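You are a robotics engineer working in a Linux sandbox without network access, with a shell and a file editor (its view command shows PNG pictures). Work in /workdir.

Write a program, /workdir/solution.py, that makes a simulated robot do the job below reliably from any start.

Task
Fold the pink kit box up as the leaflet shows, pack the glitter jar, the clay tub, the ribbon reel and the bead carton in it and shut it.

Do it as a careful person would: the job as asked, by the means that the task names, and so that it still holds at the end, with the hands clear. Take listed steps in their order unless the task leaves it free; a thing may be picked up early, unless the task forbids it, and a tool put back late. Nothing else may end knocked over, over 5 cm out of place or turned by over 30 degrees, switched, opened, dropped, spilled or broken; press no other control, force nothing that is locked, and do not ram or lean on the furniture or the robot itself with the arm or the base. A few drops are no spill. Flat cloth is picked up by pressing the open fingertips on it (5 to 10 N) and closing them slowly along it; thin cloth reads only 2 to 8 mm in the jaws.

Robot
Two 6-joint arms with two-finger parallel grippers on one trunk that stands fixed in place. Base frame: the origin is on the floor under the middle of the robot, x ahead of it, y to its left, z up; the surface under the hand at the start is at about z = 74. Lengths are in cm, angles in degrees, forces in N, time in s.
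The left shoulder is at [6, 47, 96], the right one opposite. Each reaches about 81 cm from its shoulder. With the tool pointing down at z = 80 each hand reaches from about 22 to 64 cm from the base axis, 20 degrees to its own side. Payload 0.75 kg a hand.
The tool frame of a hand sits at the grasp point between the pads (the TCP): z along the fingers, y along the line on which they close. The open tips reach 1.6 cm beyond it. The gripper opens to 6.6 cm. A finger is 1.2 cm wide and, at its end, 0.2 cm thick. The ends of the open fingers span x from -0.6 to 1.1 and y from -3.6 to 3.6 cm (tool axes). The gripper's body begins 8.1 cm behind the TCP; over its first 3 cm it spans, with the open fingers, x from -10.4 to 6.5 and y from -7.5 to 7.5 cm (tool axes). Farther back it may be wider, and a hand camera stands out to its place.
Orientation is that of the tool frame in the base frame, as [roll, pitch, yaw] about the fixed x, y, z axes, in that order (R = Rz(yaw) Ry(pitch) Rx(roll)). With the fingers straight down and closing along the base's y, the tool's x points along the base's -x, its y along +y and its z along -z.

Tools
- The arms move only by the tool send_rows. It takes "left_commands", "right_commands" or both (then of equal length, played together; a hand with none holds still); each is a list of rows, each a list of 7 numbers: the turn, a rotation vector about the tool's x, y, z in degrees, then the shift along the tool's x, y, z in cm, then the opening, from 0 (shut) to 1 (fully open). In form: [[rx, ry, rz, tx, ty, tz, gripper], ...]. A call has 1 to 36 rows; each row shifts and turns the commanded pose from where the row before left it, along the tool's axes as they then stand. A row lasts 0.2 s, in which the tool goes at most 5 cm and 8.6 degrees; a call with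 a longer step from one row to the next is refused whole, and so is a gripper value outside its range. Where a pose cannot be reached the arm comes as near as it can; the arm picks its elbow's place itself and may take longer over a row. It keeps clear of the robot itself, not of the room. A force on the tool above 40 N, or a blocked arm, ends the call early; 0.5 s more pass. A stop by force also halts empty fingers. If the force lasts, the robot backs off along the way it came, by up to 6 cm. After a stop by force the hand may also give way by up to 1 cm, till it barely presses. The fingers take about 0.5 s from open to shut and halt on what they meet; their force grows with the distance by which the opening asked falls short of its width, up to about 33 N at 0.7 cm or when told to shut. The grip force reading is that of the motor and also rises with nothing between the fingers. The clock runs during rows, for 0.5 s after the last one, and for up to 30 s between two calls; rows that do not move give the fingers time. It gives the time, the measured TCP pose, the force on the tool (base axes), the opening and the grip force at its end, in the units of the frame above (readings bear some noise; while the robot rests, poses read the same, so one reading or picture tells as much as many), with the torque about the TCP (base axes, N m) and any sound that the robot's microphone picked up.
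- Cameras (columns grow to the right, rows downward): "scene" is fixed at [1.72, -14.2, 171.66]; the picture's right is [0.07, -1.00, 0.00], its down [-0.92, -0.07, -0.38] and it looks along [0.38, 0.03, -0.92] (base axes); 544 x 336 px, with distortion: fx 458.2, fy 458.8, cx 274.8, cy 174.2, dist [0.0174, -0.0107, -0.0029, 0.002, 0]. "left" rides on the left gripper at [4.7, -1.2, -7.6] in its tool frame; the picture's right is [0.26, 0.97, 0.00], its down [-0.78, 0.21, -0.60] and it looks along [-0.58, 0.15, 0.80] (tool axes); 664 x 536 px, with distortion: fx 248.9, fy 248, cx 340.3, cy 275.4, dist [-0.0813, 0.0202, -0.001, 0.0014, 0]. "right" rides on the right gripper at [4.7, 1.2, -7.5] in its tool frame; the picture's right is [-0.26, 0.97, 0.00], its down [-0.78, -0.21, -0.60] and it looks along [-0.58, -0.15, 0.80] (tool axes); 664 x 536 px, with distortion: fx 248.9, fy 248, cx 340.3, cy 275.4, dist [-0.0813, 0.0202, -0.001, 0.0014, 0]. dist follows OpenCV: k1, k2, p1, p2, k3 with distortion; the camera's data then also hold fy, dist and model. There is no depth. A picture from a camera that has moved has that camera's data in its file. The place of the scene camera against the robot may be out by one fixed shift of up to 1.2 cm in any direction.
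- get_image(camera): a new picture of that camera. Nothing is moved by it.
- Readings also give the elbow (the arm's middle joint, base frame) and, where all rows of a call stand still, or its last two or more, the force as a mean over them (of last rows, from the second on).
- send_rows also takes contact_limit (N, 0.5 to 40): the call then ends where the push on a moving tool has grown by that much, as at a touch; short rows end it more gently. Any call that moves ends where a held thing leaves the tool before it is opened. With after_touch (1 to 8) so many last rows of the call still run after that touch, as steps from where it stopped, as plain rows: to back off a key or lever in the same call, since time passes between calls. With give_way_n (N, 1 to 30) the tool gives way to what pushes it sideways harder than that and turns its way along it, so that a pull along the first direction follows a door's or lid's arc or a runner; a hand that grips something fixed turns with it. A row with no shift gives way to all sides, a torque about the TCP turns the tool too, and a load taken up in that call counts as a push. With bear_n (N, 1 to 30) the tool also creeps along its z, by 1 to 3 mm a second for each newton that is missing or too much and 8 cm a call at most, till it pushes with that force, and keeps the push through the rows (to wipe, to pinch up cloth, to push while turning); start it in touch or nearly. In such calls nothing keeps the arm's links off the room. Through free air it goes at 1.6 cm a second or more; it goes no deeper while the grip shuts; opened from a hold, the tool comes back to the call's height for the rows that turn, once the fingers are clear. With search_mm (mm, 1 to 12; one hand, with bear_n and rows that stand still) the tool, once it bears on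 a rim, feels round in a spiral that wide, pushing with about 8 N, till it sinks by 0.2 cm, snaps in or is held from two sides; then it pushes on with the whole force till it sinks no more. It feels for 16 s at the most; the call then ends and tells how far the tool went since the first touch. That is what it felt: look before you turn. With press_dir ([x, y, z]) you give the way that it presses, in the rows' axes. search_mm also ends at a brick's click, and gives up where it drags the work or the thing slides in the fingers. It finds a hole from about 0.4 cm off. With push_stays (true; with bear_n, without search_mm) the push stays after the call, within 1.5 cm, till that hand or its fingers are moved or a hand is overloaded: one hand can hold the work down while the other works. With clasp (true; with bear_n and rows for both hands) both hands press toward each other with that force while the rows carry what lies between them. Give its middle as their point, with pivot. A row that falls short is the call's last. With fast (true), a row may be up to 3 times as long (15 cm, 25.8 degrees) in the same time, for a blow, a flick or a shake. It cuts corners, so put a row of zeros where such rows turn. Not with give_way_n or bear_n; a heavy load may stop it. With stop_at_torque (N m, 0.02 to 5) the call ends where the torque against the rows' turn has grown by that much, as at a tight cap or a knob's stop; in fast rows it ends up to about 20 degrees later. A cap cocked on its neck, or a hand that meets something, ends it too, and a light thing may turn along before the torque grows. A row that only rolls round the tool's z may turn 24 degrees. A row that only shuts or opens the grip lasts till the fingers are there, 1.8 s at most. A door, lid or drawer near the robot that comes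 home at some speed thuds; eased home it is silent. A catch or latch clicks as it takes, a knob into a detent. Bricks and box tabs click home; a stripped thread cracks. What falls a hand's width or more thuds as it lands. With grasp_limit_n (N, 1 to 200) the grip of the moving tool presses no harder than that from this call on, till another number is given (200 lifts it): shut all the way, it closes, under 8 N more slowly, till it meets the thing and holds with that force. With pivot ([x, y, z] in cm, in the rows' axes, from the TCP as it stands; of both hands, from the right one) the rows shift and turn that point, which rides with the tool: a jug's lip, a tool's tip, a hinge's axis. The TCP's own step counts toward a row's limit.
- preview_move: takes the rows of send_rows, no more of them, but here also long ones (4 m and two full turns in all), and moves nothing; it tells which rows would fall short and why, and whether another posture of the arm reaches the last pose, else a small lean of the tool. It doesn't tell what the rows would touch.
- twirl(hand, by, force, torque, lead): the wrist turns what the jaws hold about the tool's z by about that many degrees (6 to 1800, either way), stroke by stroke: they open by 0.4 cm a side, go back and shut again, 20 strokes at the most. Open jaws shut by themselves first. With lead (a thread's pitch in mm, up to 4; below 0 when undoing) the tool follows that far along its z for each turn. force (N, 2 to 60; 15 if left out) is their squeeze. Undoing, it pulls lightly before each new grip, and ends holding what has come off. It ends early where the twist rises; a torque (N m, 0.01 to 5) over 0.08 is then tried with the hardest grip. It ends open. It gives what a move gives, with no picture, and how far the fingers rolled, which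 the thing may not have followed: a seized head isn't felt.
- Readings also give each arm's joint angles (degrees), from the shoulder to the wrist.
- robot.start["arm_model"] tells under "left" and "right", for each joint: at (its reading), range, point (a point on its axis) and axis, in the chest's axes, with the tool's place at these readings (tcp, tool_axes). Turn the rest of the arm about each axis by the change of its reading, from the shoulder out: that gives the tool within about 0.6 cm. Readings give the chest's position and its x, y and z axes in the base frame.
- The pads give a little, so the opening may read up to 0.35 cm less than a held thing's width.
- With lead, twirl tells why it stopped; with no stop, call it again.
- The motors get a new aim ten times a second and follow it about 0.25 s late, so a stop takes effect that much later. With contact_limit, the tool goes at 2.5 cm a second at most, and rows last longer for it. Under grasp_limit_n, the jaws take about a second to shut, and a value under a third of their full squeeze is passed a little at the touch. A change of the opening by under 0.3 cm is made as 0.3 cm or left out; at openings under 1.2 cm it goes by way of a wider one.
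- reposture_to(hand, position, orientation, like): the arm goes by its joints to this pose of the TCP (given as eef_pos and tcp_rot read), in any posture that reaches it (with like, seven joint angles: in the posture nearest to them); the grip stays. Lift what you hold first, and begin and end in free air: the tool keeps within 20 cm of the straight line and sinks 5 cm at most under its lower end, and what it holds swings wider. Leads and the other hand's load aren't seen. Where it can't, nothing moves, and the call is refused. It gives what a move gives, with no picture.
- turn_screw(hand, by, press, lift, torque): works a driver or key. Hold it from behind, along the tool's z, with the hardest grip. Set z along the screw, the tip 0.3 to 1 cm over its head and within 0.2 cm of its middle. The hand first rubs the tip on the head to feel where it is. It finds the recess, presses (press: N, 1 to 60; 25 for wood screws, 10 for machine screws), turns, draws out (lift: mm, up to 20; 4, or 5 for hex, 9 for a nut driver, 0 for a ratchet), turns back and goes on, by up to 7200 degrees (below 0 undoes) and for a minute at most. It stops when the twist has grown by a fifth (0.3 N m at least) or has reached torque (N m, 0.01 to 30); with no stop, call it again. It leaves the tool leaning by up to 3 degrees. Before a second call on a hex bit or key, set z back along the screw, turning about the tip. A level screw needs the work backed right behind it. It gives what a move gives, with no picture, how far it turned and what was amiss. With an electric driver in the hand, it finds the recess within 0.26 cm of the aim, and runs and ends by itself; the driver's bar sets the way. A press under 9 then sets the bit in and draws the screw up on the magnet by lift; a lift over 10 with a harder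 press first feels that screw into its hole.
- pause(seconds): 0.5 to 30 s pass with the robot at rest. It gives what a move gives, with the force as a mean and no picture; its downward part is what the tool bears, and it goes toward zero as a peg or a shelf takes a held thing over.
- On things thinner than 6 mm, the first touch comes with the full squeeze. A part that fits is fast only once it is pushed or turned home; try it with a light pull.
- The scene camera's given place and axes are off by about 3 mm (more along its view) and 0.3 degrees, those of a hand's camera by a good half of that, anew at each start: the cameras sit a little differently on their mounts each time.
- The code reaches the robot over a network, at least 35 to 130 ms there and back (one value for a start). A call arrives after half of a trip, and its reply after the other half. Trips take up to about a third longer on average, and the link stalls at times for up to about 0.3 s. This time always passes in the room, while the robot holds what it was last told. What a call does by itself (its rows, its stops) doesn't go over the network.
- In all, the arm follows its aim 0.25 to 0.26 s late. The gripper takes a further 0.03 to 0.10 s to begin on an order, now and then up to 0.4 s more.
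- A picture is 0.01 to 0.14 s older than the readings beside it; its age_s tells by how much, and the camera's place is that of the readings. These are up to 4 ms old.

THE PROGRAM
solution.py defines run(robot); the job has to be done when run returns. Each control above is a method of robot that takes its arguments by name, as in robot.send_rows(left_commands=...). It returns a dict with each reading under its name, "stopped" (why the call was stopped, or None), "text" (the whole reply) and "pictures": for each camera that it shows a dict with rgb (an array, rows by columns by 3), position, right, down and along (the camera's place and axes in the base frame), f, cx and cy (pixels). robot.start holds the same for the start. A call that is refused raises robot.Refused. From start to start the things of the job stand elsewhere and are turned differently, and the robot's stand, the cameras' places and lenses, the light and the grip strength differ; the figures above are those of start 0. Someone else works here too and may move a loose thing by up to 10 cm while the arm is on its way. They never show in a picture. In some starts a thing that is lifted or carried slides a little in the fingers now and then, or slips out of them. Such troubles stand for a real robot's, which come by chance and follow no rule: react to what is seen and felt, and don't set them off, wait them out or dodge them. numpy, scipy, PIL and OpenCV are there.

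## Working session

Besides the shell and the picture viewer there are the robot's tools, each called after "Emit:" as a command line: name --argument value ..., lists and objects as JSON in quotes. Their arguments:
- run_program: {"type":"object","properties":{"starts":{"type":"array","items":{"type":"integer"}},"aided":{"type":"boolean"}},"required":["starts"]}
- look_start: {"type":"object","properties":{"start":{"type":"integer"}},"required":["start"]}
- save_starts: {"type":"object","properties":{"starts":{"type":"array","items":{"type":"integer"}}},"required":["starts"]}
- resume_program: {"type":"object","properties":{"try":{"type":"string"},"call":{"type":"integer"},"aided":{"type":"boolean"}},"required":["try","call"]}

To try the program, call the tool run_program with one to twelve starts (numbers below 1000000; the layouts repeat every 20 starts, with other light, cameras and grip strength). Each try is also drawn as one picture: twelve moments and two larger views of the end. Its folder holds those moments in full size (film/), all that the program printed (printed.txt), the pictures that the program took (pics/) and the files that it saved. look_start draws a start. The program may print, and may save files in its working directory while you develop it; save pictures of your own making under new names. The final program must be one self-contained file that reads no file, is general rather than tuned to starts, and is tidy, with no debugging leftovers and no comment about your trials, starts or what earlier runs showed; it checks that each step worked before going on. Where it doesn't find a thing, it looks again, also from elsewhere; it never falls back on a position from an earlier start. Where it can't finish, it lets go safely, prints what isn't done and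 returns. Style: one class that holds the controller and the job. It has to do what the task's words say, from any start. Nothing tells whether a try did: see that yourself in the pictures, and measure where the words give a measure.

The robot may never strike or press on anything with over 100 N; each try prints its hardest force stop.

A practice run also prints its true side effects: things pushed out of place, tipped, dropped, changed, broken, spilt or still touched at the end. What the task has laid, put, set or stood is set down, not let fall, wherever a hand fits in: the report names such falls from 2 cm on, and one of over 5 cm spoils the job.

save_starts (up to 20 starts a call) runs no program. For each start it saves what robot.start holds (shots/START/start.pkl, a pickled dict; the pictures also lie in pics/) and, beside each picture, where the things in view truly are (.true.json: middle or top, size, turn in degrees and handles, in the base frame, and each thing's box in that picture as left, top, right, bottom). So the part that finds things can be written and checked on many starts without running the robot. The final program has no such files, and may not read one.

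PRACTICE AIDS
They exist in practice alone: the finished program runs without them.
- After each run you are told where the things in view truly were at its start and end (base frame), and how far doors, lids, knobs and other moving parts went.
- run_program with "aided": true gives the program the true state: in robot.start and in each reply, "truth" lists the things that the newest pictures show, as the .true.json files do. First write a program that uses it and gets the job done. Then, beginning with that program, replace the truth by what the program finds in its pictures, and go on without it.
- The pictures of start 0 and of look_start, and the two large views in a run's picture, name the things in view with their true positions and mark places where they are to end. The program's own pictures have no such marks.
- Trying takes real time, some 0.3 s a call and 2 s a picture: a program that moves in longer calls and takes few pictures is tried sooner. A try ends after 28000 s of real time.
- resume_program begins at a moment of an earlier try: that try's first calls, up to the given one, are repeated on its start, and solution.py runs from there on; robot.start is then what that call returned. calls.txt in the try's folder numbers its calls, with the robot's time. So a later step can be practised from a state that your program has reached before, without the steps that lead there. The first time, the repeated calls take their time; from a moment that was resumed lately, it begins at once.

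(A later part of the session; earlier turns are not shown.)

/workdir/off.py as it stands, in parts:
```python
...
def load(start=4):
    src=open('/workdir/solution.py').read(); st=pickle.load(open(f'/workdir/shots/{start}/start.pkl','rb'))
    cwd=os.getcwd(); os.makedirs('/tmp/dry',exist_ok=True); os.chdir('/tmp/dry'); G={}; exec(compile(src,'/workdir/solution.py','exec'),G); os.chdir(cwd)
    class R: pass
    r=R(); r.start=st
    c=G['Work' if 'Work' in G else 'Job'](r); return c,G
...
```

```bash
cd /workdir && for s in 3 4; do awk '/FW=2[57]\/2[46]/,/^TROUBLE/' runs/046_start$s/log.txt | grep -v -E "roll_front r|travel" | tail -13 | cut -c1-150 | sed 's/roll_front//'; done; cat > t13.py <<'E'
import pickle,numpy as np,glob
np.set_printoptions(precision=2,suppress=True,linewidth=200)
import matplotlib; matplotlib.use('Agg'); import matplotlib.pyplot as P
f,a=P.subplots(2,3,figsize=(11,6)); a=a.ravel()
for g in glob.glob('runs/046*/stiff.pkl'):
    S=pickle.load(open(g,'rb')); D=np.array([s[1] for s in S]); T=np.array([s[2] for s in S]); push=np.array([s[3].any() for s in S])
    for j in range(6): a[j].plot(D[push,j],-T[push,j],'.',ms=4); a[j].plot(D[~push,j],-T[~push,j],'k.',ms=1)
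for j,k in enumerate([0.9,5.2,4.4,.25,.85,.2]): x=np.array(a[j].get_xlim()); a[j].plot(x,k*x,'g-',lw=.5); a[j].grid()
P.tight_layout(); P.savefig('v/a.png',dpi=75); print('ok')
E
python3 t13.py
```

```text
#362  l [36.5 -7.9 81.5] e [-0.04  0.19 -0.53] [-0.4  1.3  0.7] F [-1  8  7] w 3.5 0.1 | FW=91 WT=58 F-=99 F+=98
#363  l [36.5 -8.  81. ] e [-0.05  0.32 -0.47] [-0.3  1.7  0.9] F [-2 10  8] w 4.03 0.1 | WT=66 IW=20 F-=100 S-=85 F+=99 S+=85 box=(37.7,-14
#364  l [36.5 -7.5 81.1] e [-0.04  0.21 -0.67] [0.4 0.3 0.4] F [  3 -11   1] w 4.06 0.1 | FW=85 WT=74 IW=15 F-=90 S-=86 F+=91 S+=86
#365  l [36.5 -7.4 80.3] e [-0.04  0.72 -0.51] [1.  1.  1.1] F [-5  5  9] w 4.09 0.3 | FW=83 WT=92 IW=18 F-=89 S-=90 F+=89 S+=90
#366  l [36.5 -7.5 79.5] e [-0.02  0.62 -0.49] [0.7 1.3 1.3] F [-1 -5  8] w 4.09 0.6 | FW=86 WT=88 IW=40
#367  l [36.6 -7.5 78.8] e [ 0.02  0.56 -0.4 ] [0.4 1.2 1.4] F [-3  1  9] w 3.63 1.3 | FW=88 WT=98 IW=44 F-=90 F+=90
#368  l [36.6 -7.6 78.2] e [ 0.07  0.31 -0.39] [0.2 0.9 1.1] F [-1 -4  6] w 3.07 1.3 | WT=97 IW=55 box=(37.7,-14.8,-3.0)
#369  l [36.6 -7.9 78. ] e [-0.02 -0.02 -0.09] [-0.4  0.6  0.6] F [ 2 -6  4] w 2.42 0.6 | IW=58
#370  l [36.5 -7.9 77.9] e [-0.06 -0.23  0.25] [-0.6  0.2  0.2] F [ 1 -7  7] w 1.92 10.6 | FW=89 IW=61 box=(37.7,-14.7,-3.0)
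#371  l [36.5 -7.9 77.9] e [-0.07 -0.43  0.4 ] [-0.7 -0.   0.2] F [ 3 -9  6] w 1.8 29.0 | WT=94 IW=65
#372 clamp l [36.5 -7.9 77.9] e [-0.07 -0.42  0.39] [-0.7 -0.1  0.2] F [ 1 -7  6] w 1.83 12.3 | IW=66
#373 clamp l [36.5 -7.9 77.9] e [-0.07 -0.42  0.39] [-0.7 -0.2  0.1] F [  3 -12   6] w 1.86 12.4 | 
TROUBLE Unfinished('the left hand missed its hold')
#323  l [31.3 -9.7 81.4] e [-0.55 -0.31 -0.12] [-0.4  1.4  0.5] F [-2  8  5] w 4.0 0.3 | F-=98 WT=66 F+=98
#324  l [31.5 -9.3 81.5] e [-0.5  -0.54 -0.33] [ 0.2 -0.1 -0.8] F [  2 -12   2] w 4.0 0.2 | S-=86 F-=93 FW=86 IW=10 WT=73 S+=86 F+=93
#325  l [32.4 -8.9 80.4] e [ 0.52  0.3  -0.4 ] [ 0.8 -0.1  0.7] F [-6  8  6] w 4.0 0.6 | S-=90 F-=89 FW=82 IW=12 WT=92 S+=90 F+=89
#326  l [32.5 -8.9 80.3] e [0.57 0.24 0.3 ] [ 0.8 -0.1  0.6] F [-3  2  6] w 3.98 0.2 | WT=94
#327  l [32.5 -9.  80. ] e [0.56 0.07 0.74] [ 0.2 -0.5  0.8] F [-3 -3 10] w 3.58 0.2 | FW=83 IW=22 WT=90
#328  l [32.5 -9.2 79.3] e [ 0.54 -0.26  0.73] [-0.7 -0.6  0.7] F [ 0 -2 10] w 3.11 0.6 | FW=85 IW=43 WT=85
#329  l [32.5 -9.2 78.6] e [ 0.52 -0.27  0.5 ] [-0.7 -0.3  0.6] F [0 1 6] w 2.24 3.6 | S-=89 F-=90 FW=89 IW=55 WT=92 S+=89 F+=90
!! a move ended early: stopped in row 1 (left hand): the held thing left the tool; the commanded pose is now the measured one
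#330  l [32.6 -9.  78.5] e [0. 0. 0.] [0. 0. 0.] F [-2  6  2] w 1.65 33.0 | S-=90 FW=90 IW=61 WT=96 S+=90
#331  l [32.6 -8.9 78.5] e [ 0.51 -0.42  0.94] [-1.7 -0.6  0.5] F [ 4 -7  6] w 1.57 32.7 | FW=89 IW=63
#332 clamp l [32.5 -8.8 78.5] e [ 0.41 -0.29  0.97] [-1.3 -0.6  0.8] F [ 1 -2  6] w 1.62 14.3 | box=(30.7,-15.5,-18.0)
#333 clamp l [32.5 -8.7 78.5] e [ 0.39 -0.26  0.98] [-1.3 -0.5  0.9] F [ 3 -2  5] w 1.62 14.6 | 
TROUBLE Unfinished('the left hand missed its hold')Traceback (most recent call last):
  File "/workdir/t13.py", line 3, in <module>
    import matplotlib; matplotlib.use('Agg'); import matplotlib.pyplot as P
    ^^^^^^^^^^^^^^^^^
ModuleNotFoundError: No module named 'matplotlib'
```

```bash
cd /workdir; ls; ls new; wc -l new/*.py; cat mk; cat lg
```

```text
__pycache__
brief.py
dry.py
dry2.py
e.py
e1.py
e2.py
e_keep.py
ex.py
ex_old.py
ex_v1.py
geo.py
kin.py
lf
lg
lib0.py
mk
mont.py
new
off.py
pics
runs
sh
shots
solution.py
src
start0
t1.py
t10.py
t11.py
t12.py
t13.py
t2.py
t3.py
t4.py
t5.py
t6.py
t7.py
t8.py
t9.py
tr.py
v
vt.py
a_head.py
b_core.py
c_see.py
d_steps.py
e_run.py
z_dev.py
  211 new/a_head.py
  288 new/b_core.py
  416 new/c_see.py
  653 new/d_steps.py
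   19 new/e_run.py
  108 new/z_dev.py
 1695 total
#!/bin/bash
cd /workdir; cat new/[a-e]_*.py new/z_dev.py > solution.py; [ -n "$1" ] && cat $1 >> solution.py; python3 -m py_compile solution.py
#!/bin/bash
# lg RUN [pattern]: short summary
cd /workdir/runs; for r in $1; do for d in $r*; do echo "== $d"; if [ -n "$2" ]; then grep -E "$2" $d/log.txt | cut -c1-${W:-170}; else python3 /workdir/brief.py $d/log.txt; fi; done; done
```

```bash
cd /workdir; cat new/a_head.py new/b_core.py
```

```text
"""Fold the pink kit box, pack the four goods in it and shut it."""
from contextlib import suppress
from itertools import product

import cv2
import numpy as np
from scipy.ndimage import map_coordinates
from scipy.optimize import least_squares

HANDS = ("left", "right")
JOINTS = [0, 1, 3, 4, 5, 6]
TABLE = 74.0
BOARD = TABLE + 0.9
TIP = 1.6             # finger ends beyond the TCP
SPAN = 6.6            # full opening
WRIST = 20.0          # wrist behind the TCP
ARM = 61.0            # the wrist gets no farther from the shoulder
AMPLE = 1.5           # slack beyond which one way is as good as another
STIFFNESS = np.array([0.9, 5.2, 4.4, 0.25, 0.85, 0.2])   # N m per degree
STAND = (18.0, 83.4)  # front and top of the plate that the arms stand on
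UP = np.array([0.0, 0.0, 1.0])

# The gripper as blocks (middle, half size) in tool axes, about the middle between the finger ends.
BODY = np.array([[(0, 0, -10.4), (3.3, 7.5, 0.7)], [(5.5, 0, -9.4), (1.0, 3.3, 1.1)],
                 [(-7.5, 0, -13.2), (4.0, 3.0, 1.8)], [(0, 0, -16.5), (3.5, 3.8, 5.5)]])
FINGER = np.array([[(0, 0.45, -1), (1.0, 0.35, 1)], [(0, 0.95, -3), (1.8, 0.7, 1)],
                   [(0, 1.5, -5), (2.5, 1.1, 1)], [(0, 1.6, -7.9), (2.7, 1.1, 1.9)]])
GRID = np.array(list(product((-1, 0, 1), (-1, -0.5, 0, 0.5, 1), (-1, 1))))

# The blank, flat, about the middle of its base: x across it, y toward the front wall, z = 0 inside the card.
HALF = 0.15           # half the card's thickness
CREASES = {           # panel: parent, a point of its crease, the way it points when flat, its length
    "side+": ("base", (8.65, 0), (1, 0), 4.51), "side-": ("base", (-8.65, 0), (-1, 0), 4.51),
    "front ear+": ("side+", (10.96, 7.35), (0, 1), 5.96), "front ear-": ("side-", (-10.96, 7.35), (0, 1), 5.96),
    "back ear+": ("side+", (10.96, -7.35), (0, -1), 5.18), "back ear-": ("side-", (-10.96, -7.35), (0, -1), 5.18),
    "front": ("base", (0, 7.65), (0, 1), 4.51), "top": ("front", (0, 12.16), (0, 1), 0.69),
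    "inner": ("top", (0, 12.85), (0, 1), 4.4), "back": ("base", (0, -7.65), (0, -1), 4.49),
    "lid": ("back", (0, -12.14), (0, -1), 14.26), "flap": ("lid", (0, -26.4), (0, -1), 3.72),
    "wing+": ("lid", (8.2, -20.5), (1, 0), 3.7), "wing-": ("lid", (-8.2, -20.5), (-1, 0), 3.7)}
OUTLINES = {          # clockwise, for x > 0
    "base": [(8.65, 7.65), (8.65, -7.65)],
    "side": [(8.65, 7.35), (13.16, 7.35), (13.16, -7.35), (8.65, -7.35)],
    "front ear": [(8.95, 7.35), (8.95, 13.31), (11.97, 13.31), (12.97, 11.29), (12.97, 7.35)],
    "back ear": [(12.97, -7.35), (12.97, -10.52), (11.96, -12.53), (8.95, -12.53), (8.95, -7.35)],
    "front": [(8.8, 12.16), (8.8, 7.65)],
    "top": [(8.38, 12.85), (8.38, 12.16)],
    "inner": [(3.15, 17.25), (3.15, 17.56), (6.45, 17.56), (6.45, 17.25), (8.1, 17.25), (8.38, 12.85)],
    "back": [(8.65, -7.65), (8.65, -12.14)],
    "lid": [(8.2, -12.14), (8.2, -26.4)],
    "wing": [(8.2, -12.72), (9.57, -13.29), (10.66, -14.54), (11.9, -16.78), (11.9, -24.34), (8.2, -25.8)],
    "flap": [(7.72, -26.4), (6.58, -30.12)]}
PANELS = ["base", *CREASES]
CELL, CORNER = 0.05, np.array([-14.0, -31.0])   # raster of the flat blank
HOLDS = list(product((0, -4), (0, 10, 20, 30), (1, -1)))   # ways to hold the front wall: place along it, lean, flip

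GOODS = {             # length, width, height, hue in degrees, least saturation, grip in N
    "ribbon reel": (4.7, 4.7, 2.1, 277, 0.25, 8), "clay tub": (4.4, 4.4, 3.1, 120, 0.25, 8),
    "bead carton": (5.0, 3.6, 2.2, 217, 0.22, 6), "glitter jar": (3.4, 3.4, 3.3, 42, 0.53, 8)}
SLOTS = {"ribbon reel": (-3.4, -3.6), "clay tub": (3.4, -3.6), "bead carton": (-3.4, 2.0), "glitter jar": (3.4, 2.0)}


def vec(*values):
    return np.array(values, float)


def unit(v):
    v = np.asarray(v, float)
    return v / np.linalg.norm(v, axis=-1, keepdims=True)


def cs(angle):
    """Cosine and sine of an angle in degrees."""
    return vec(np.cos(np.radians(angle)), np.sin(np.radians(angle)))


def turn(v):
    """Rotation matrix of a rotation vector in degrees."""
    return cv2.Rodrigues(np.radians(np.asarray(v, float)))[0]


def turn_of(matrix):
    """Rotation vector, in degrees, of a rotation matrix."""
    skew = vec(matrix[2, 1] - matrix[1, 2], matrix[0, 2] - matrix[2, 0], matrix[1, 0] - matrix[0, 1]) / 2
    sine, cosine = np.linalg.norm(skew), (np.trace(matrix) - 1) / 2
    if sine < 1e-4:
        return np.degrees(skew if cosine > 0 else cv2.Rodrigues(matrix)[0].ravel())
    return np.degrees(np.arctan2(sine, cosine)) * skew / sine


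def from_rpy(angles):
    return turn([0, 0, angles[2]]) @ turn([0, angles[1], 0]) @ turn([angles[0], 0, 0])


def nearest_rotation(matrix):
    u, _, v = np.linalg.svd(matrix)
    return u @ v


def tool_axes(along, closing):
    z = unit(along)
    y = unit(np.asarray(closing, float) - z * np.dot(closing, z))
    return np.c_[np.cross(y, z), y, z]


DOWN = tool_axes([0, 0, -1], [0, 1, 0])
GAZE = unit([-0.17, 0, 1])   # the middle of what a hand's camera sees past its fingers


def blocks(opening):
    finger = FINGER + [[(0, opening / 2, 0), (0, 0, 0)]]
    return np.r_[BODY, finger, finger * [[(1, -1, 1), (1, 1, 1)]]]


def hull(pos, rot, opening):
    """Points on the surface of a gripper."""
    parts = blocks(opening)
    return (parts[:, :1] + parts[:, 1:] * GRID + (0, 0, TIP)).reshape(-1, 3) @ rot.T + pos


def gap(points, pos, rot, opening):
    """Distance, up to 5 cm, from a gripper to the nearest of some points."""
    parts = blocks(opening)
    local = (points - pos) @ rot - (0, 0, TIP)
    local = local[(abs(local - (-2.5, 0, -11)) < (14, 12.5, 16)).all(1)]
    out = abs(local[:, None] - parts[:, 0]) - parts[:, 1]
    return (np.linalg.norm(np.maximum(out, 0), axis=2) + np.minimum(out.max(2), 0)).min(initial=5.0)


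def outline(panel):
    """The corners of a panel of the flat blank, clockwise."""
    right = np.array(OUTLINES[panel.rstrip("+-")], float)
    left = right[::-1] * (-1, 1)
    return {"+": right, "-": left}.get(panel[-1], np.r_[right, left])


def blank_raster():
    """Which panel, counted from 1, covers each cell of the flat blank."""
    raster = np.zeros((1000, 560), np.uint8)
    for number, panel in enumerate(PANELS, 1):
        cv2.fillPoly(raster, [np.round((outline(panel) - CORNER) / CELL).astype(np.int32)], number)
    return raster


RASTER = blank_raster()


def panel_at(points):
    cell = np.clip((points[..., :2] - CORNER) / CELL + 0.5, 0, (559, 999)).astype(int)
    return RASTER[cell[..., 1], cell[..., 0]]


def rim(panel):
    """Points along a panel's edges, the edges' directions, and which of them are cut rather than creased."""
    corners, points, ways = np.c_[outline(panel), np.zeros(len(outline(panel)))], [], []
    for a, b in zip(corners, np.roll(corners, -1, 0)):
        length = np.linalg.norm(b - a)
        for s in np.linspace(0.3, length - 0.3, int(length / 0.3)) if length > 1.2 else []:
            points.append(a + (b - a) * s / length)
            ways.append((b - a) / length)
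    points, ways = np.array(points), np.array(ways)
    return points, ways, panel_at(points + 0.1 * np.cross(UP, ways)) == 0


RIMS = {panel: rim(panel) for panel in PANELS}
MESH = np.array(list(product(np.arange(-12.6, 13, 1.2), np.arange(-29.6, 17.5, 1.2), [0])))
FACES = {panel: MESH[panel_at(MESH) == number] for number, panel in enumerate(PANELS, 1)}


def project(view, points):
    """Pixels (column, row) of some points; far outside the picture for points that it cannot show."""
    local = (points - view["pos"]) @ view["rot"]
    depth = np.maximum(local[..., 2], 1e-3)
    x, y = local[..., 0] / depth, local[..., 1] / depth
    r2 = x * x + y * y
    k1, k2, p1, p2, k3 = view["dist"]
    radial = 1 + r2 * (k1 + r2 * (k2 + r2 * k3))
    pixels = np.stack([x * radial + 2 * p1 * x * y + p2 * (r2 + 2 * x * x),
                       y * radial + 2 * p2 * x * y + p1 * (r2 + 2 * y * y)], -1) * view["focal"] + view["middle"]
    return np.where((r2 < 4)[..., None], pixels, -99.0)


def rays(view, pixels):
    """Directions, in the base frame, of some pixels."""
    lens = vec([view["focal"][0], 0, view["middle"][0]], [0, view["focal"][1], view["middle"][1]], [0, 0, 1])
    flat = cv2.undistortPoints(np.asarray(pixels, float).reshape(-1, 1, 2), lens, view["dist"]).reshape(-1, 2)
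    return np.c_[flat, np.ones(len(flat))] @ view["rot"].T


def on_level(view, pixels, height):
    """Where the rays of some pixels meet a level plane."""
    ways = rays(view, pixels)
    return view["pos"] + ways * ((height - view["pos"][2]) / np.minimum(ways[:, 2:], -1e-3))


def sample(image, pixels, outside=np.nan):
    return map_coordinates(image, [pixels[..., 1], pixels[..., 0]], order=1, cval=outside)


def tinge(light):
    """How much redder than green a pixel of that brightness has to be to count as card."""
    return 5 + 0.15 * np.minimum(light, 130)


class Unfinished(Exception):
    """A step of the job could not be done."""


class Slipped(Unfinished):
    """What the fingers held has left them."""


class Job:
    """The controller of both arms, what it knows of the box and the goods, and the steps of the job."""

    def __init__(self, robot):
        self.robot = robot
        self.model, self.motor, self.offset, self.mount, self.seat, self.white = {}, {}, {}, {}, {}, {}
        self.command, self.aim, self.grip, self.push, self.lag, self.lean = {}, {}, {}, {}, {}, {}
        chest = np.array(robot.start["chest position"], float)
        for hand in HANDS:
            m = robot.start["arm_model"][hand]
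            axes = unit(np.array(m["axis"])[JOINTS])
            self.model[hand] = dict(
                at=np.array(m["at"])[JOINTS], range=np.array(m["range"])[JOINTS],
                point=np.array(m["point"])[JOINTS] + chest, axis=axes, skew=np.cross(np.eye(3), axes[:, None]),
                tcp=np.array(m["tcp"]) + chest, axes=nearest_rotation(np.array(m["tool_axes"]).T))
        self.take(robot.start)
        for hand in HANDS:
            self.offset[hand], self.mount[hand], self.lean[hand] = np.zeros((3, 6))
            self.lag[hand] = np.array([[-0.1, -1.0, -0.45, -0.25, -0.3, -0.2], [0.1, 0.4, 0.5, 0.25, 0.3, 0.2]])
            self.halt(hand)
        self.origin, self.axes, self.angle = np.zeros(3), np.eye(3), dict.fromkeys(CREASES, 0.0)
        self.carries = np.array([[self.hangs_on(panel, crease) for panel in PANELS] for crease in CREASES])
        self.leaflet = self.board = self.nearest = None
        self.goods, self.obstacles, self.slack = {}, np.zeros((1, 3)), 0.0

    # ---------------------------------------------------------------- readings and kinematics

    def take(self, reading):
        """Keep a reply, with the motor angles refined by its finer reading of the pose."""
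        self.reading = reading
        for hand in HANDS:
            coarse = np.array(reading[hand + "_joint angles"], float)[JOINTS]
            self.motor[hand] = self.inverse(hand, *self.read_pose(hand), coarse)[0]

    def read_pose(self, hand):
        return np.array(self.reading[hand + "_eef_pos"], float), from_rpy(self.reading[hand + "_tcp_rot"])

    def pose(self, hand):
        """Where the TCP truly is."""
        return self.forward(hand, self.motor[hand] + self.offset[hand])

    def width(self, hand):
        return self.reading[hand + "_width"]

    def forward(self, hand, q, jacobian=False):
        m = self.model[hand]
        angles = np.radians(q - m["at"])[:, None, None]
        rots = np.eye(3) + np.sin(angles) * m["skew"] + (1 - np.cos(angles)) * (m["skew"] @ m["skew"])
        for j in range(1, 6):
            rots[j] = rots[j - 1] @ rots[j]
        links = (rots @ (np.vstack([m["point"][1:], m["tcp"]]) - m["point"])[..., None])[..., 0]
        levers = np.cumsum(links[::-1], 0)[::-1]
        pose = m["point"][0] + levers[0], rots[5] @ m["axes"]
        if not jacobian:
            return pose
        slides = rots @ m["skew"] @ rots.transpose(0, 2, 1) @ levers[..., None]
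        return *pose, np.hstack([np.radians(slides), rots @ m["axis"][..., None]])[..., 0].T

    def inverse(self, hand, pos, rot, q):
        """Joint angles near q for a TCP pose, and how far they miss it."""
        for _ in range(20):
            p, r, jac = self.forward(hand, q, True)
            miss = np.concatenate([pos - p, turn_of(rot @ r.T)])
            if abs(miss).max() < 2e-3:
                break
            step = np.linalg.solve(jac.T @ jac + 1e-5 * np.eye(6), jac.T @ miss)
            q = q + step * min(1.0, 15 / abs(step).max())
        return q, abs(miss).max()

    def posture(self, hand, pos, rot):
        """The arm's usual joint angles for a TCP pose; None where it cannot be reached."""
        m = self.model[hand]
        wanted, known = pos - WRIST * rot[:, 2] - m["point"][1], m["tcp"] - WRIST * m["axes"][:, 2] - m["point"][1]
        if np.linalg.norm(wanted) > ARM:
            return None
        q = vec(m["at"][0] + np.degrees(np.arctan2(wanted[1], wanted[0]) - np.arctan2(known[1], known[0])), 25, 75, 0, 70, 0)
        q[5] = turn_of(self.forward(hand, q)[1].T @ rot)[2]
        q, miss = self.inverse(hand, pos, rot, q)
        q = (q + 180) % 360 - 180
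        return q if miss < 0.05 and self.margin(hand, q) > 1 else None

    def margin(self, hand, q):
        """How far the nearest joint is from its end."""
        limits, motor = self.model[hand]["range"], q - self.offset[hand]
        return min((motor - limits[:, 0]).min(), (limits[:, 1] - motor).min())

    # ---------------------------------------------------------------- choosing a way

    def ease(self, hand, stops, q):
        """The least margin of the joints along a path; below zero where it cannot be followed."""
        least = 30.0
        for pos, rot, *_ in stops:
            q, miss = self.inverse(hand, pos, rot, q)
            if miss > 0.05:
                return -1.0
            least = min(least, self.margin(hand, q) - 1, max(0.5, abs(q[4]) / 2 - 4))
        return least

    def room(self, stops, others=(), things=None, floor=-np.inf):
        """The least distance of a gripper from the stand, the leaflet, the table, the goods and the other gripper."""
        least = 5.0
        for pos, rot, opening, *_ in stops[::-1]:
            points = hull(pos, rot, opening)
            least = min(least, np.maximum(points[:, 0] - STAND[0], points[:, 2] - STAND[1]).min() - 1.2,
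                        points[:len(BODY) * len(GRID), 2].min() - TABLE + 0.5,
                        ((points - self.leaflet[0]) @ self.leaflet[1]).min(),
                        gap(self.obstacles if things is None else things, pos, rot, opening) - 0.3)
            for other in others:
                if least < floor:
                    return least
                least = min(least, gap(points, *other[:3]) - 0.3, gap(hull(*other[:3]), pos, rot, opening) - 0.3)
        return least

    def choose(self, hand, make, options, others=(), things=None):
        """Of some ways to do a move, listed by preference, the one with the most slack and the least turning."""
        best = (-np.inf, -9.0, None)
        for rank, option in enumerate(options):
            if best[0] > 3 * AMPLE - rank / len(options):
                break
            stops = make(option)
            q = self.posture(hand, *stops[0][:2])
            ease = -1 if q is None else self.ease(hand, stops, q)
            if ease > 0:
                slack = min(self.room(stops, others, things, best[1] - 0.1), ease / 3, AMPLE)
                merit = 3 * slack - abs(q - self.motor[hand]).max() / 400 - rank / len(options)
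                best = max(best, (merit, slack, option), key=lambda entry: entry[0])
        self.slack = min(self.slack, best[1])
        if best[1] < -0.5:
            raise Unfinished(f"the {hand} hand finds no way to its work")
        return best[2]

    def best_path(self, hand, make, options, others=(), things=None):
        return make(self.choose(hand, make, list(options), others, things))

    # ---------------------------------------------------------------- motion

    def halt(self, hand):
        """Go on from where a hand is rather than from where it was sent."""
        self.command[hand], self.aim[hand] = self.read_pose(hand), self.pose(hand)
        self.grip[hand], self.push[hand] = min(SPAN, self.width(hand)), np.zeros(3)

    def interpolate(self, hand, stops, step, swing):
        """Poses, row by row, through stops given as (position, axes, opening, push)."""
        (p0, r0), g0, f0 = self.aim[hand], self.grip[hand], self.push[hand]
        track = []
        for stop in stops:
            p1, r1, g1, f1 = (list(stop) + [None] * 3)[:4]
            p1 = p0 if p1 is None else np.asarray(p1, float)
            r1 = r0 if r1 is None else r1
            g1 = g0 if g1 is None else g1
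            f1 = np.zeros(3) if f1 is None else np.asarray(f1, float)
            spin = turn_of(r0.T @ r1)
            count = int(max(1, np.ceil(np.linalg.norm(p1 - p0) / step - 1e-6), np.ceil(np.linalg.norm(spin) / swing - 1e-6)))
            for s in np.arange(1, count + 1) / count:
                track.append((p0 + s * (p1 - p0), r0 @ turn(s * spin), g0 + s * (g1 - g0), f0 + s * (f1 - f0)))
            p0, r0, g0, f0 = p1, r1, g1, f1
        return track

    def rows_for(self, hand, track):
        """Rows that make the true tool follow a track and push as asked, despite joint offsets and friction."""
        last = self.motor[hand] + self.offset[hand]
        lean, lag, (p0, r0) = self.lean[hand], self.lag[hand], self.command[hand]
        rows, states = [], []
        for pos, rot, opening, push in track:
            q, miss = self.inverse(hand, pos, rot, last)
            if miss > 0.05 or self.margin(hand, q) < 0:
                raise Unfinished(f"the {hand} hand cannot reach {np.round(pos, 1)}")
            lean, last = np.clip(lean + (q - last) / 0.12, -1, 1), q
            motor = q - self.offset[hand] + lag.mean(0) + lean * (lag[1] - lag[0]) / 2
            if push.any():
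                jac = self.forward(hand, q, True)[2]
                lever = np.degrees(jac[:3]) + np.cross(jac[3:].T, TIP * rot[:, 2]).T
                motor = motor + lever.T @ push / 100 / STIFFNESS
            p1, r1 = self.forward(hand, motor)
            spin = turn_of(r0.T @ r1)
            count = int(max(1, np.ceil(np.linalg.norm(p1 - p0) / 4.9), np.ceil(np.linalg.norm(spin) / 8.5)))
            for k in range(count):
                shift = (r0 @ turn(spin * k / count)).T @ (p1 - p0) / count
                rows.append([float(x) for x in (*spin / count, *shift, np.clip(opening / SPAN, 0, 1))])
                states.append(((p0 + (p1 - p0) * (k + 1) / count, r0 @ turn(spin * (k + 1) / count)),
                               (pos, rot), opening, push, lean, motor))
            p0, r0 = p1, r1
        return rows, states

    def play(self, paths, step=1.5, swing=7.0, free=False, **options):
        """Run the paths of one hand or both; moves through free air also teach the joints' lag."""
        plans = {hand: self.rows_for(hand, self.interpolate(hand, stops, step, swing)) for hand, stops in paths.items()}
        length = max(len(rows) for rows, _ in plans.values())
        before = dict(self.motor)
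        for rows, states in plans.values():
            while len(rows) < length:
                rows.append([0.0] * 6 + rows[-1][6:])
                states.append(states[-1])
        for first in range(0, length, 36):
            commands = {hand + "_commands": rows[first:first + 36] for hand, (rows, _) in plans.items()}
            self.take(self.robot.send_rows(**commands, **options))
            for hand, (_, states) in plans.items():
                state = states[min(first + 36, length) - 1]
                self.command[hand], self.aim[hand], self.grip[hand], self.push[hand], self.lean[hand], _ = state
            if self.reading["stopped"] or "out of reach" in self.reading["text"] or "fell short" in self.reading["text"]:
                for hand in HANDS:
                    if hand in plans or hand in (self.reading["stopped"] or ""):
                        self.halt(hand)
                why = self.reading["stopped"] or "out of reach"
                raise (Slipped if "left the tool" in why else Unfinished)(f"a move ended early: {why}")
        for hand, (_, states) in plans.items():
            if free and abs(self.motor[hand][4]) > 15:
                self.learn(hand, states[-1][5], abs(self.motor[hand] - before[hand]) > 0.1, free == "high")

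    def learn(self, hand, sent, moved, high):
        """Learn the joints' lag from where a free move ended; a large miss high in the air means that the command has shifted."""
        lag, lean = self.lag[hand], self.lean[hand]
        trail = lag.mean(0) + lean * (lag[1] - lag[0]) / 2
        miss = sent - self.motor[hand] - trail
        if abs(miss).max() < 1.5:
            change = np.clip(miss, -0.6, 0.6) * moved * (abs(lean) == 1)
            lag += change * (0.6 + 0.2 * np.outer((-1, 1), lean))
        elif high:
            self.command[hand] = self.forward(hand, self.motor[hand] + trail)
            self.move(hand)

    def work_through(self, hand, stops, **options):
        """Follow a path on which the fingers pinch and lose the card as it folds."""
        for stop in stops:
            with suppress(Slipped):
                self.move(hand, *stop, **options)

    def move(self, hand, pos=None, rot=None, opening=None, push=None, **options):
        self.play({hand: [(pos, rot, opening, push)]}, **options)

    def shift(self, hand, by, opening=None):
        self.move(hand, self.aim[hand][0] + by, opening=opening, step=3)

    def wait(self, seconds):
        self.take(self.robot.pause(seconds=seconds))

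    def clamp(self, hand, force, least, most):
        """Shut a hand on something of a known thickness."""
        self.move(hand, opening=0, grasp_limit_n=force)
        for _ in range(3):
            before = self.width(hand)
            self.move(hand)
            if before - self.width(hand) < 0.05:
                break
        if not least < self.width(hand) < most:
            raise Unfinished(f"the {hand} hand missed its hold")

    def travel(self, hand, pos, rot, opening):
        """Go up, across and down to a pose, clear of the box and all else."""
        q0, q1 = self.motor[hand] + self.offset[hand], self.posture(hand, pos, rot)
        if q1 is None:
            raise Unfinished(f"the {hand} hand cannot reach {np.round(pos, 1)}")
        partner = HANDS[hand == "left"]
        others, (p0, r0) = [(*self.aim[partner], self.grip[partner])], self.aim[hand]
        things = np.vstack([self.obstacles, self.card(), self.card(edges=True)])
        best = (-np.inf, None)
        for height, by_joints in product(np.arange(TABLE + 9, TABLE + 40, 5), (False, True)):
            start, end = (vec(*p[:2], max(p[2], height)) for p in (p0, pos))
            (qa, miss_a), (qb, miss_b) = self.inverse(hand, start, r0, q0), self.inverse(hand, end, rot, q1)
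            count = int(max(np.linalg.norm(end - start) / 4.0, abs(qb - qa).max() / 7.5)) + 1
            across = []
            for s in np.arange(count + 1) / count:
                p, r = self.forward(hand, qa + s * (qb - qa))
                across.append((p if by_joints else start + s * (end - start), r, self.grip[hand] + s * (opening - self.grip[hand])))
            if max(miss_a, miss_b) < 0.05 and self.ease(hand, across, qa) > 0:
                best = max(best, (self.room(across, others, things), across), key=lambda entry: entry[0])
                if best[0] > 2:
                    break
        if best[0] < -0.5:
            raise Unfinished(f"the {hand} hand has no free way to {np.round(pos, 1)}")
        self.play({hand: best[1] + [(pos, rot, opening)]}, step=4.2, swing=8.2, free="high")

    def approach(self, hand, stops):
        """Travel to the first of some stops, and go on gently through the others."""
        self.travel(hand, *stops[0][:3])
        for stop in stops[1:]:
            pushing = len(stop) > 3
            self.move(hand, *stop, step=0.3 if pushing else 1.4, free=not pushing)

    def let_go(self, hand):
        """Ease off, open a little, and back out of whatever a hand is in."""
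        pos, rot = self.pose(hand)
        opening = min(SPAN, self.width(hand) + 1.5)
        for stop in ((pos, rot, opening), (pos - 5 * rot[:, 2] + UP, rot, opening), (pos - 5 * rot[:, 2] + 4 * UP, rot, opening)):
            try:
                self.move(hand, *stop)
            except Unfinished:
                continue
```

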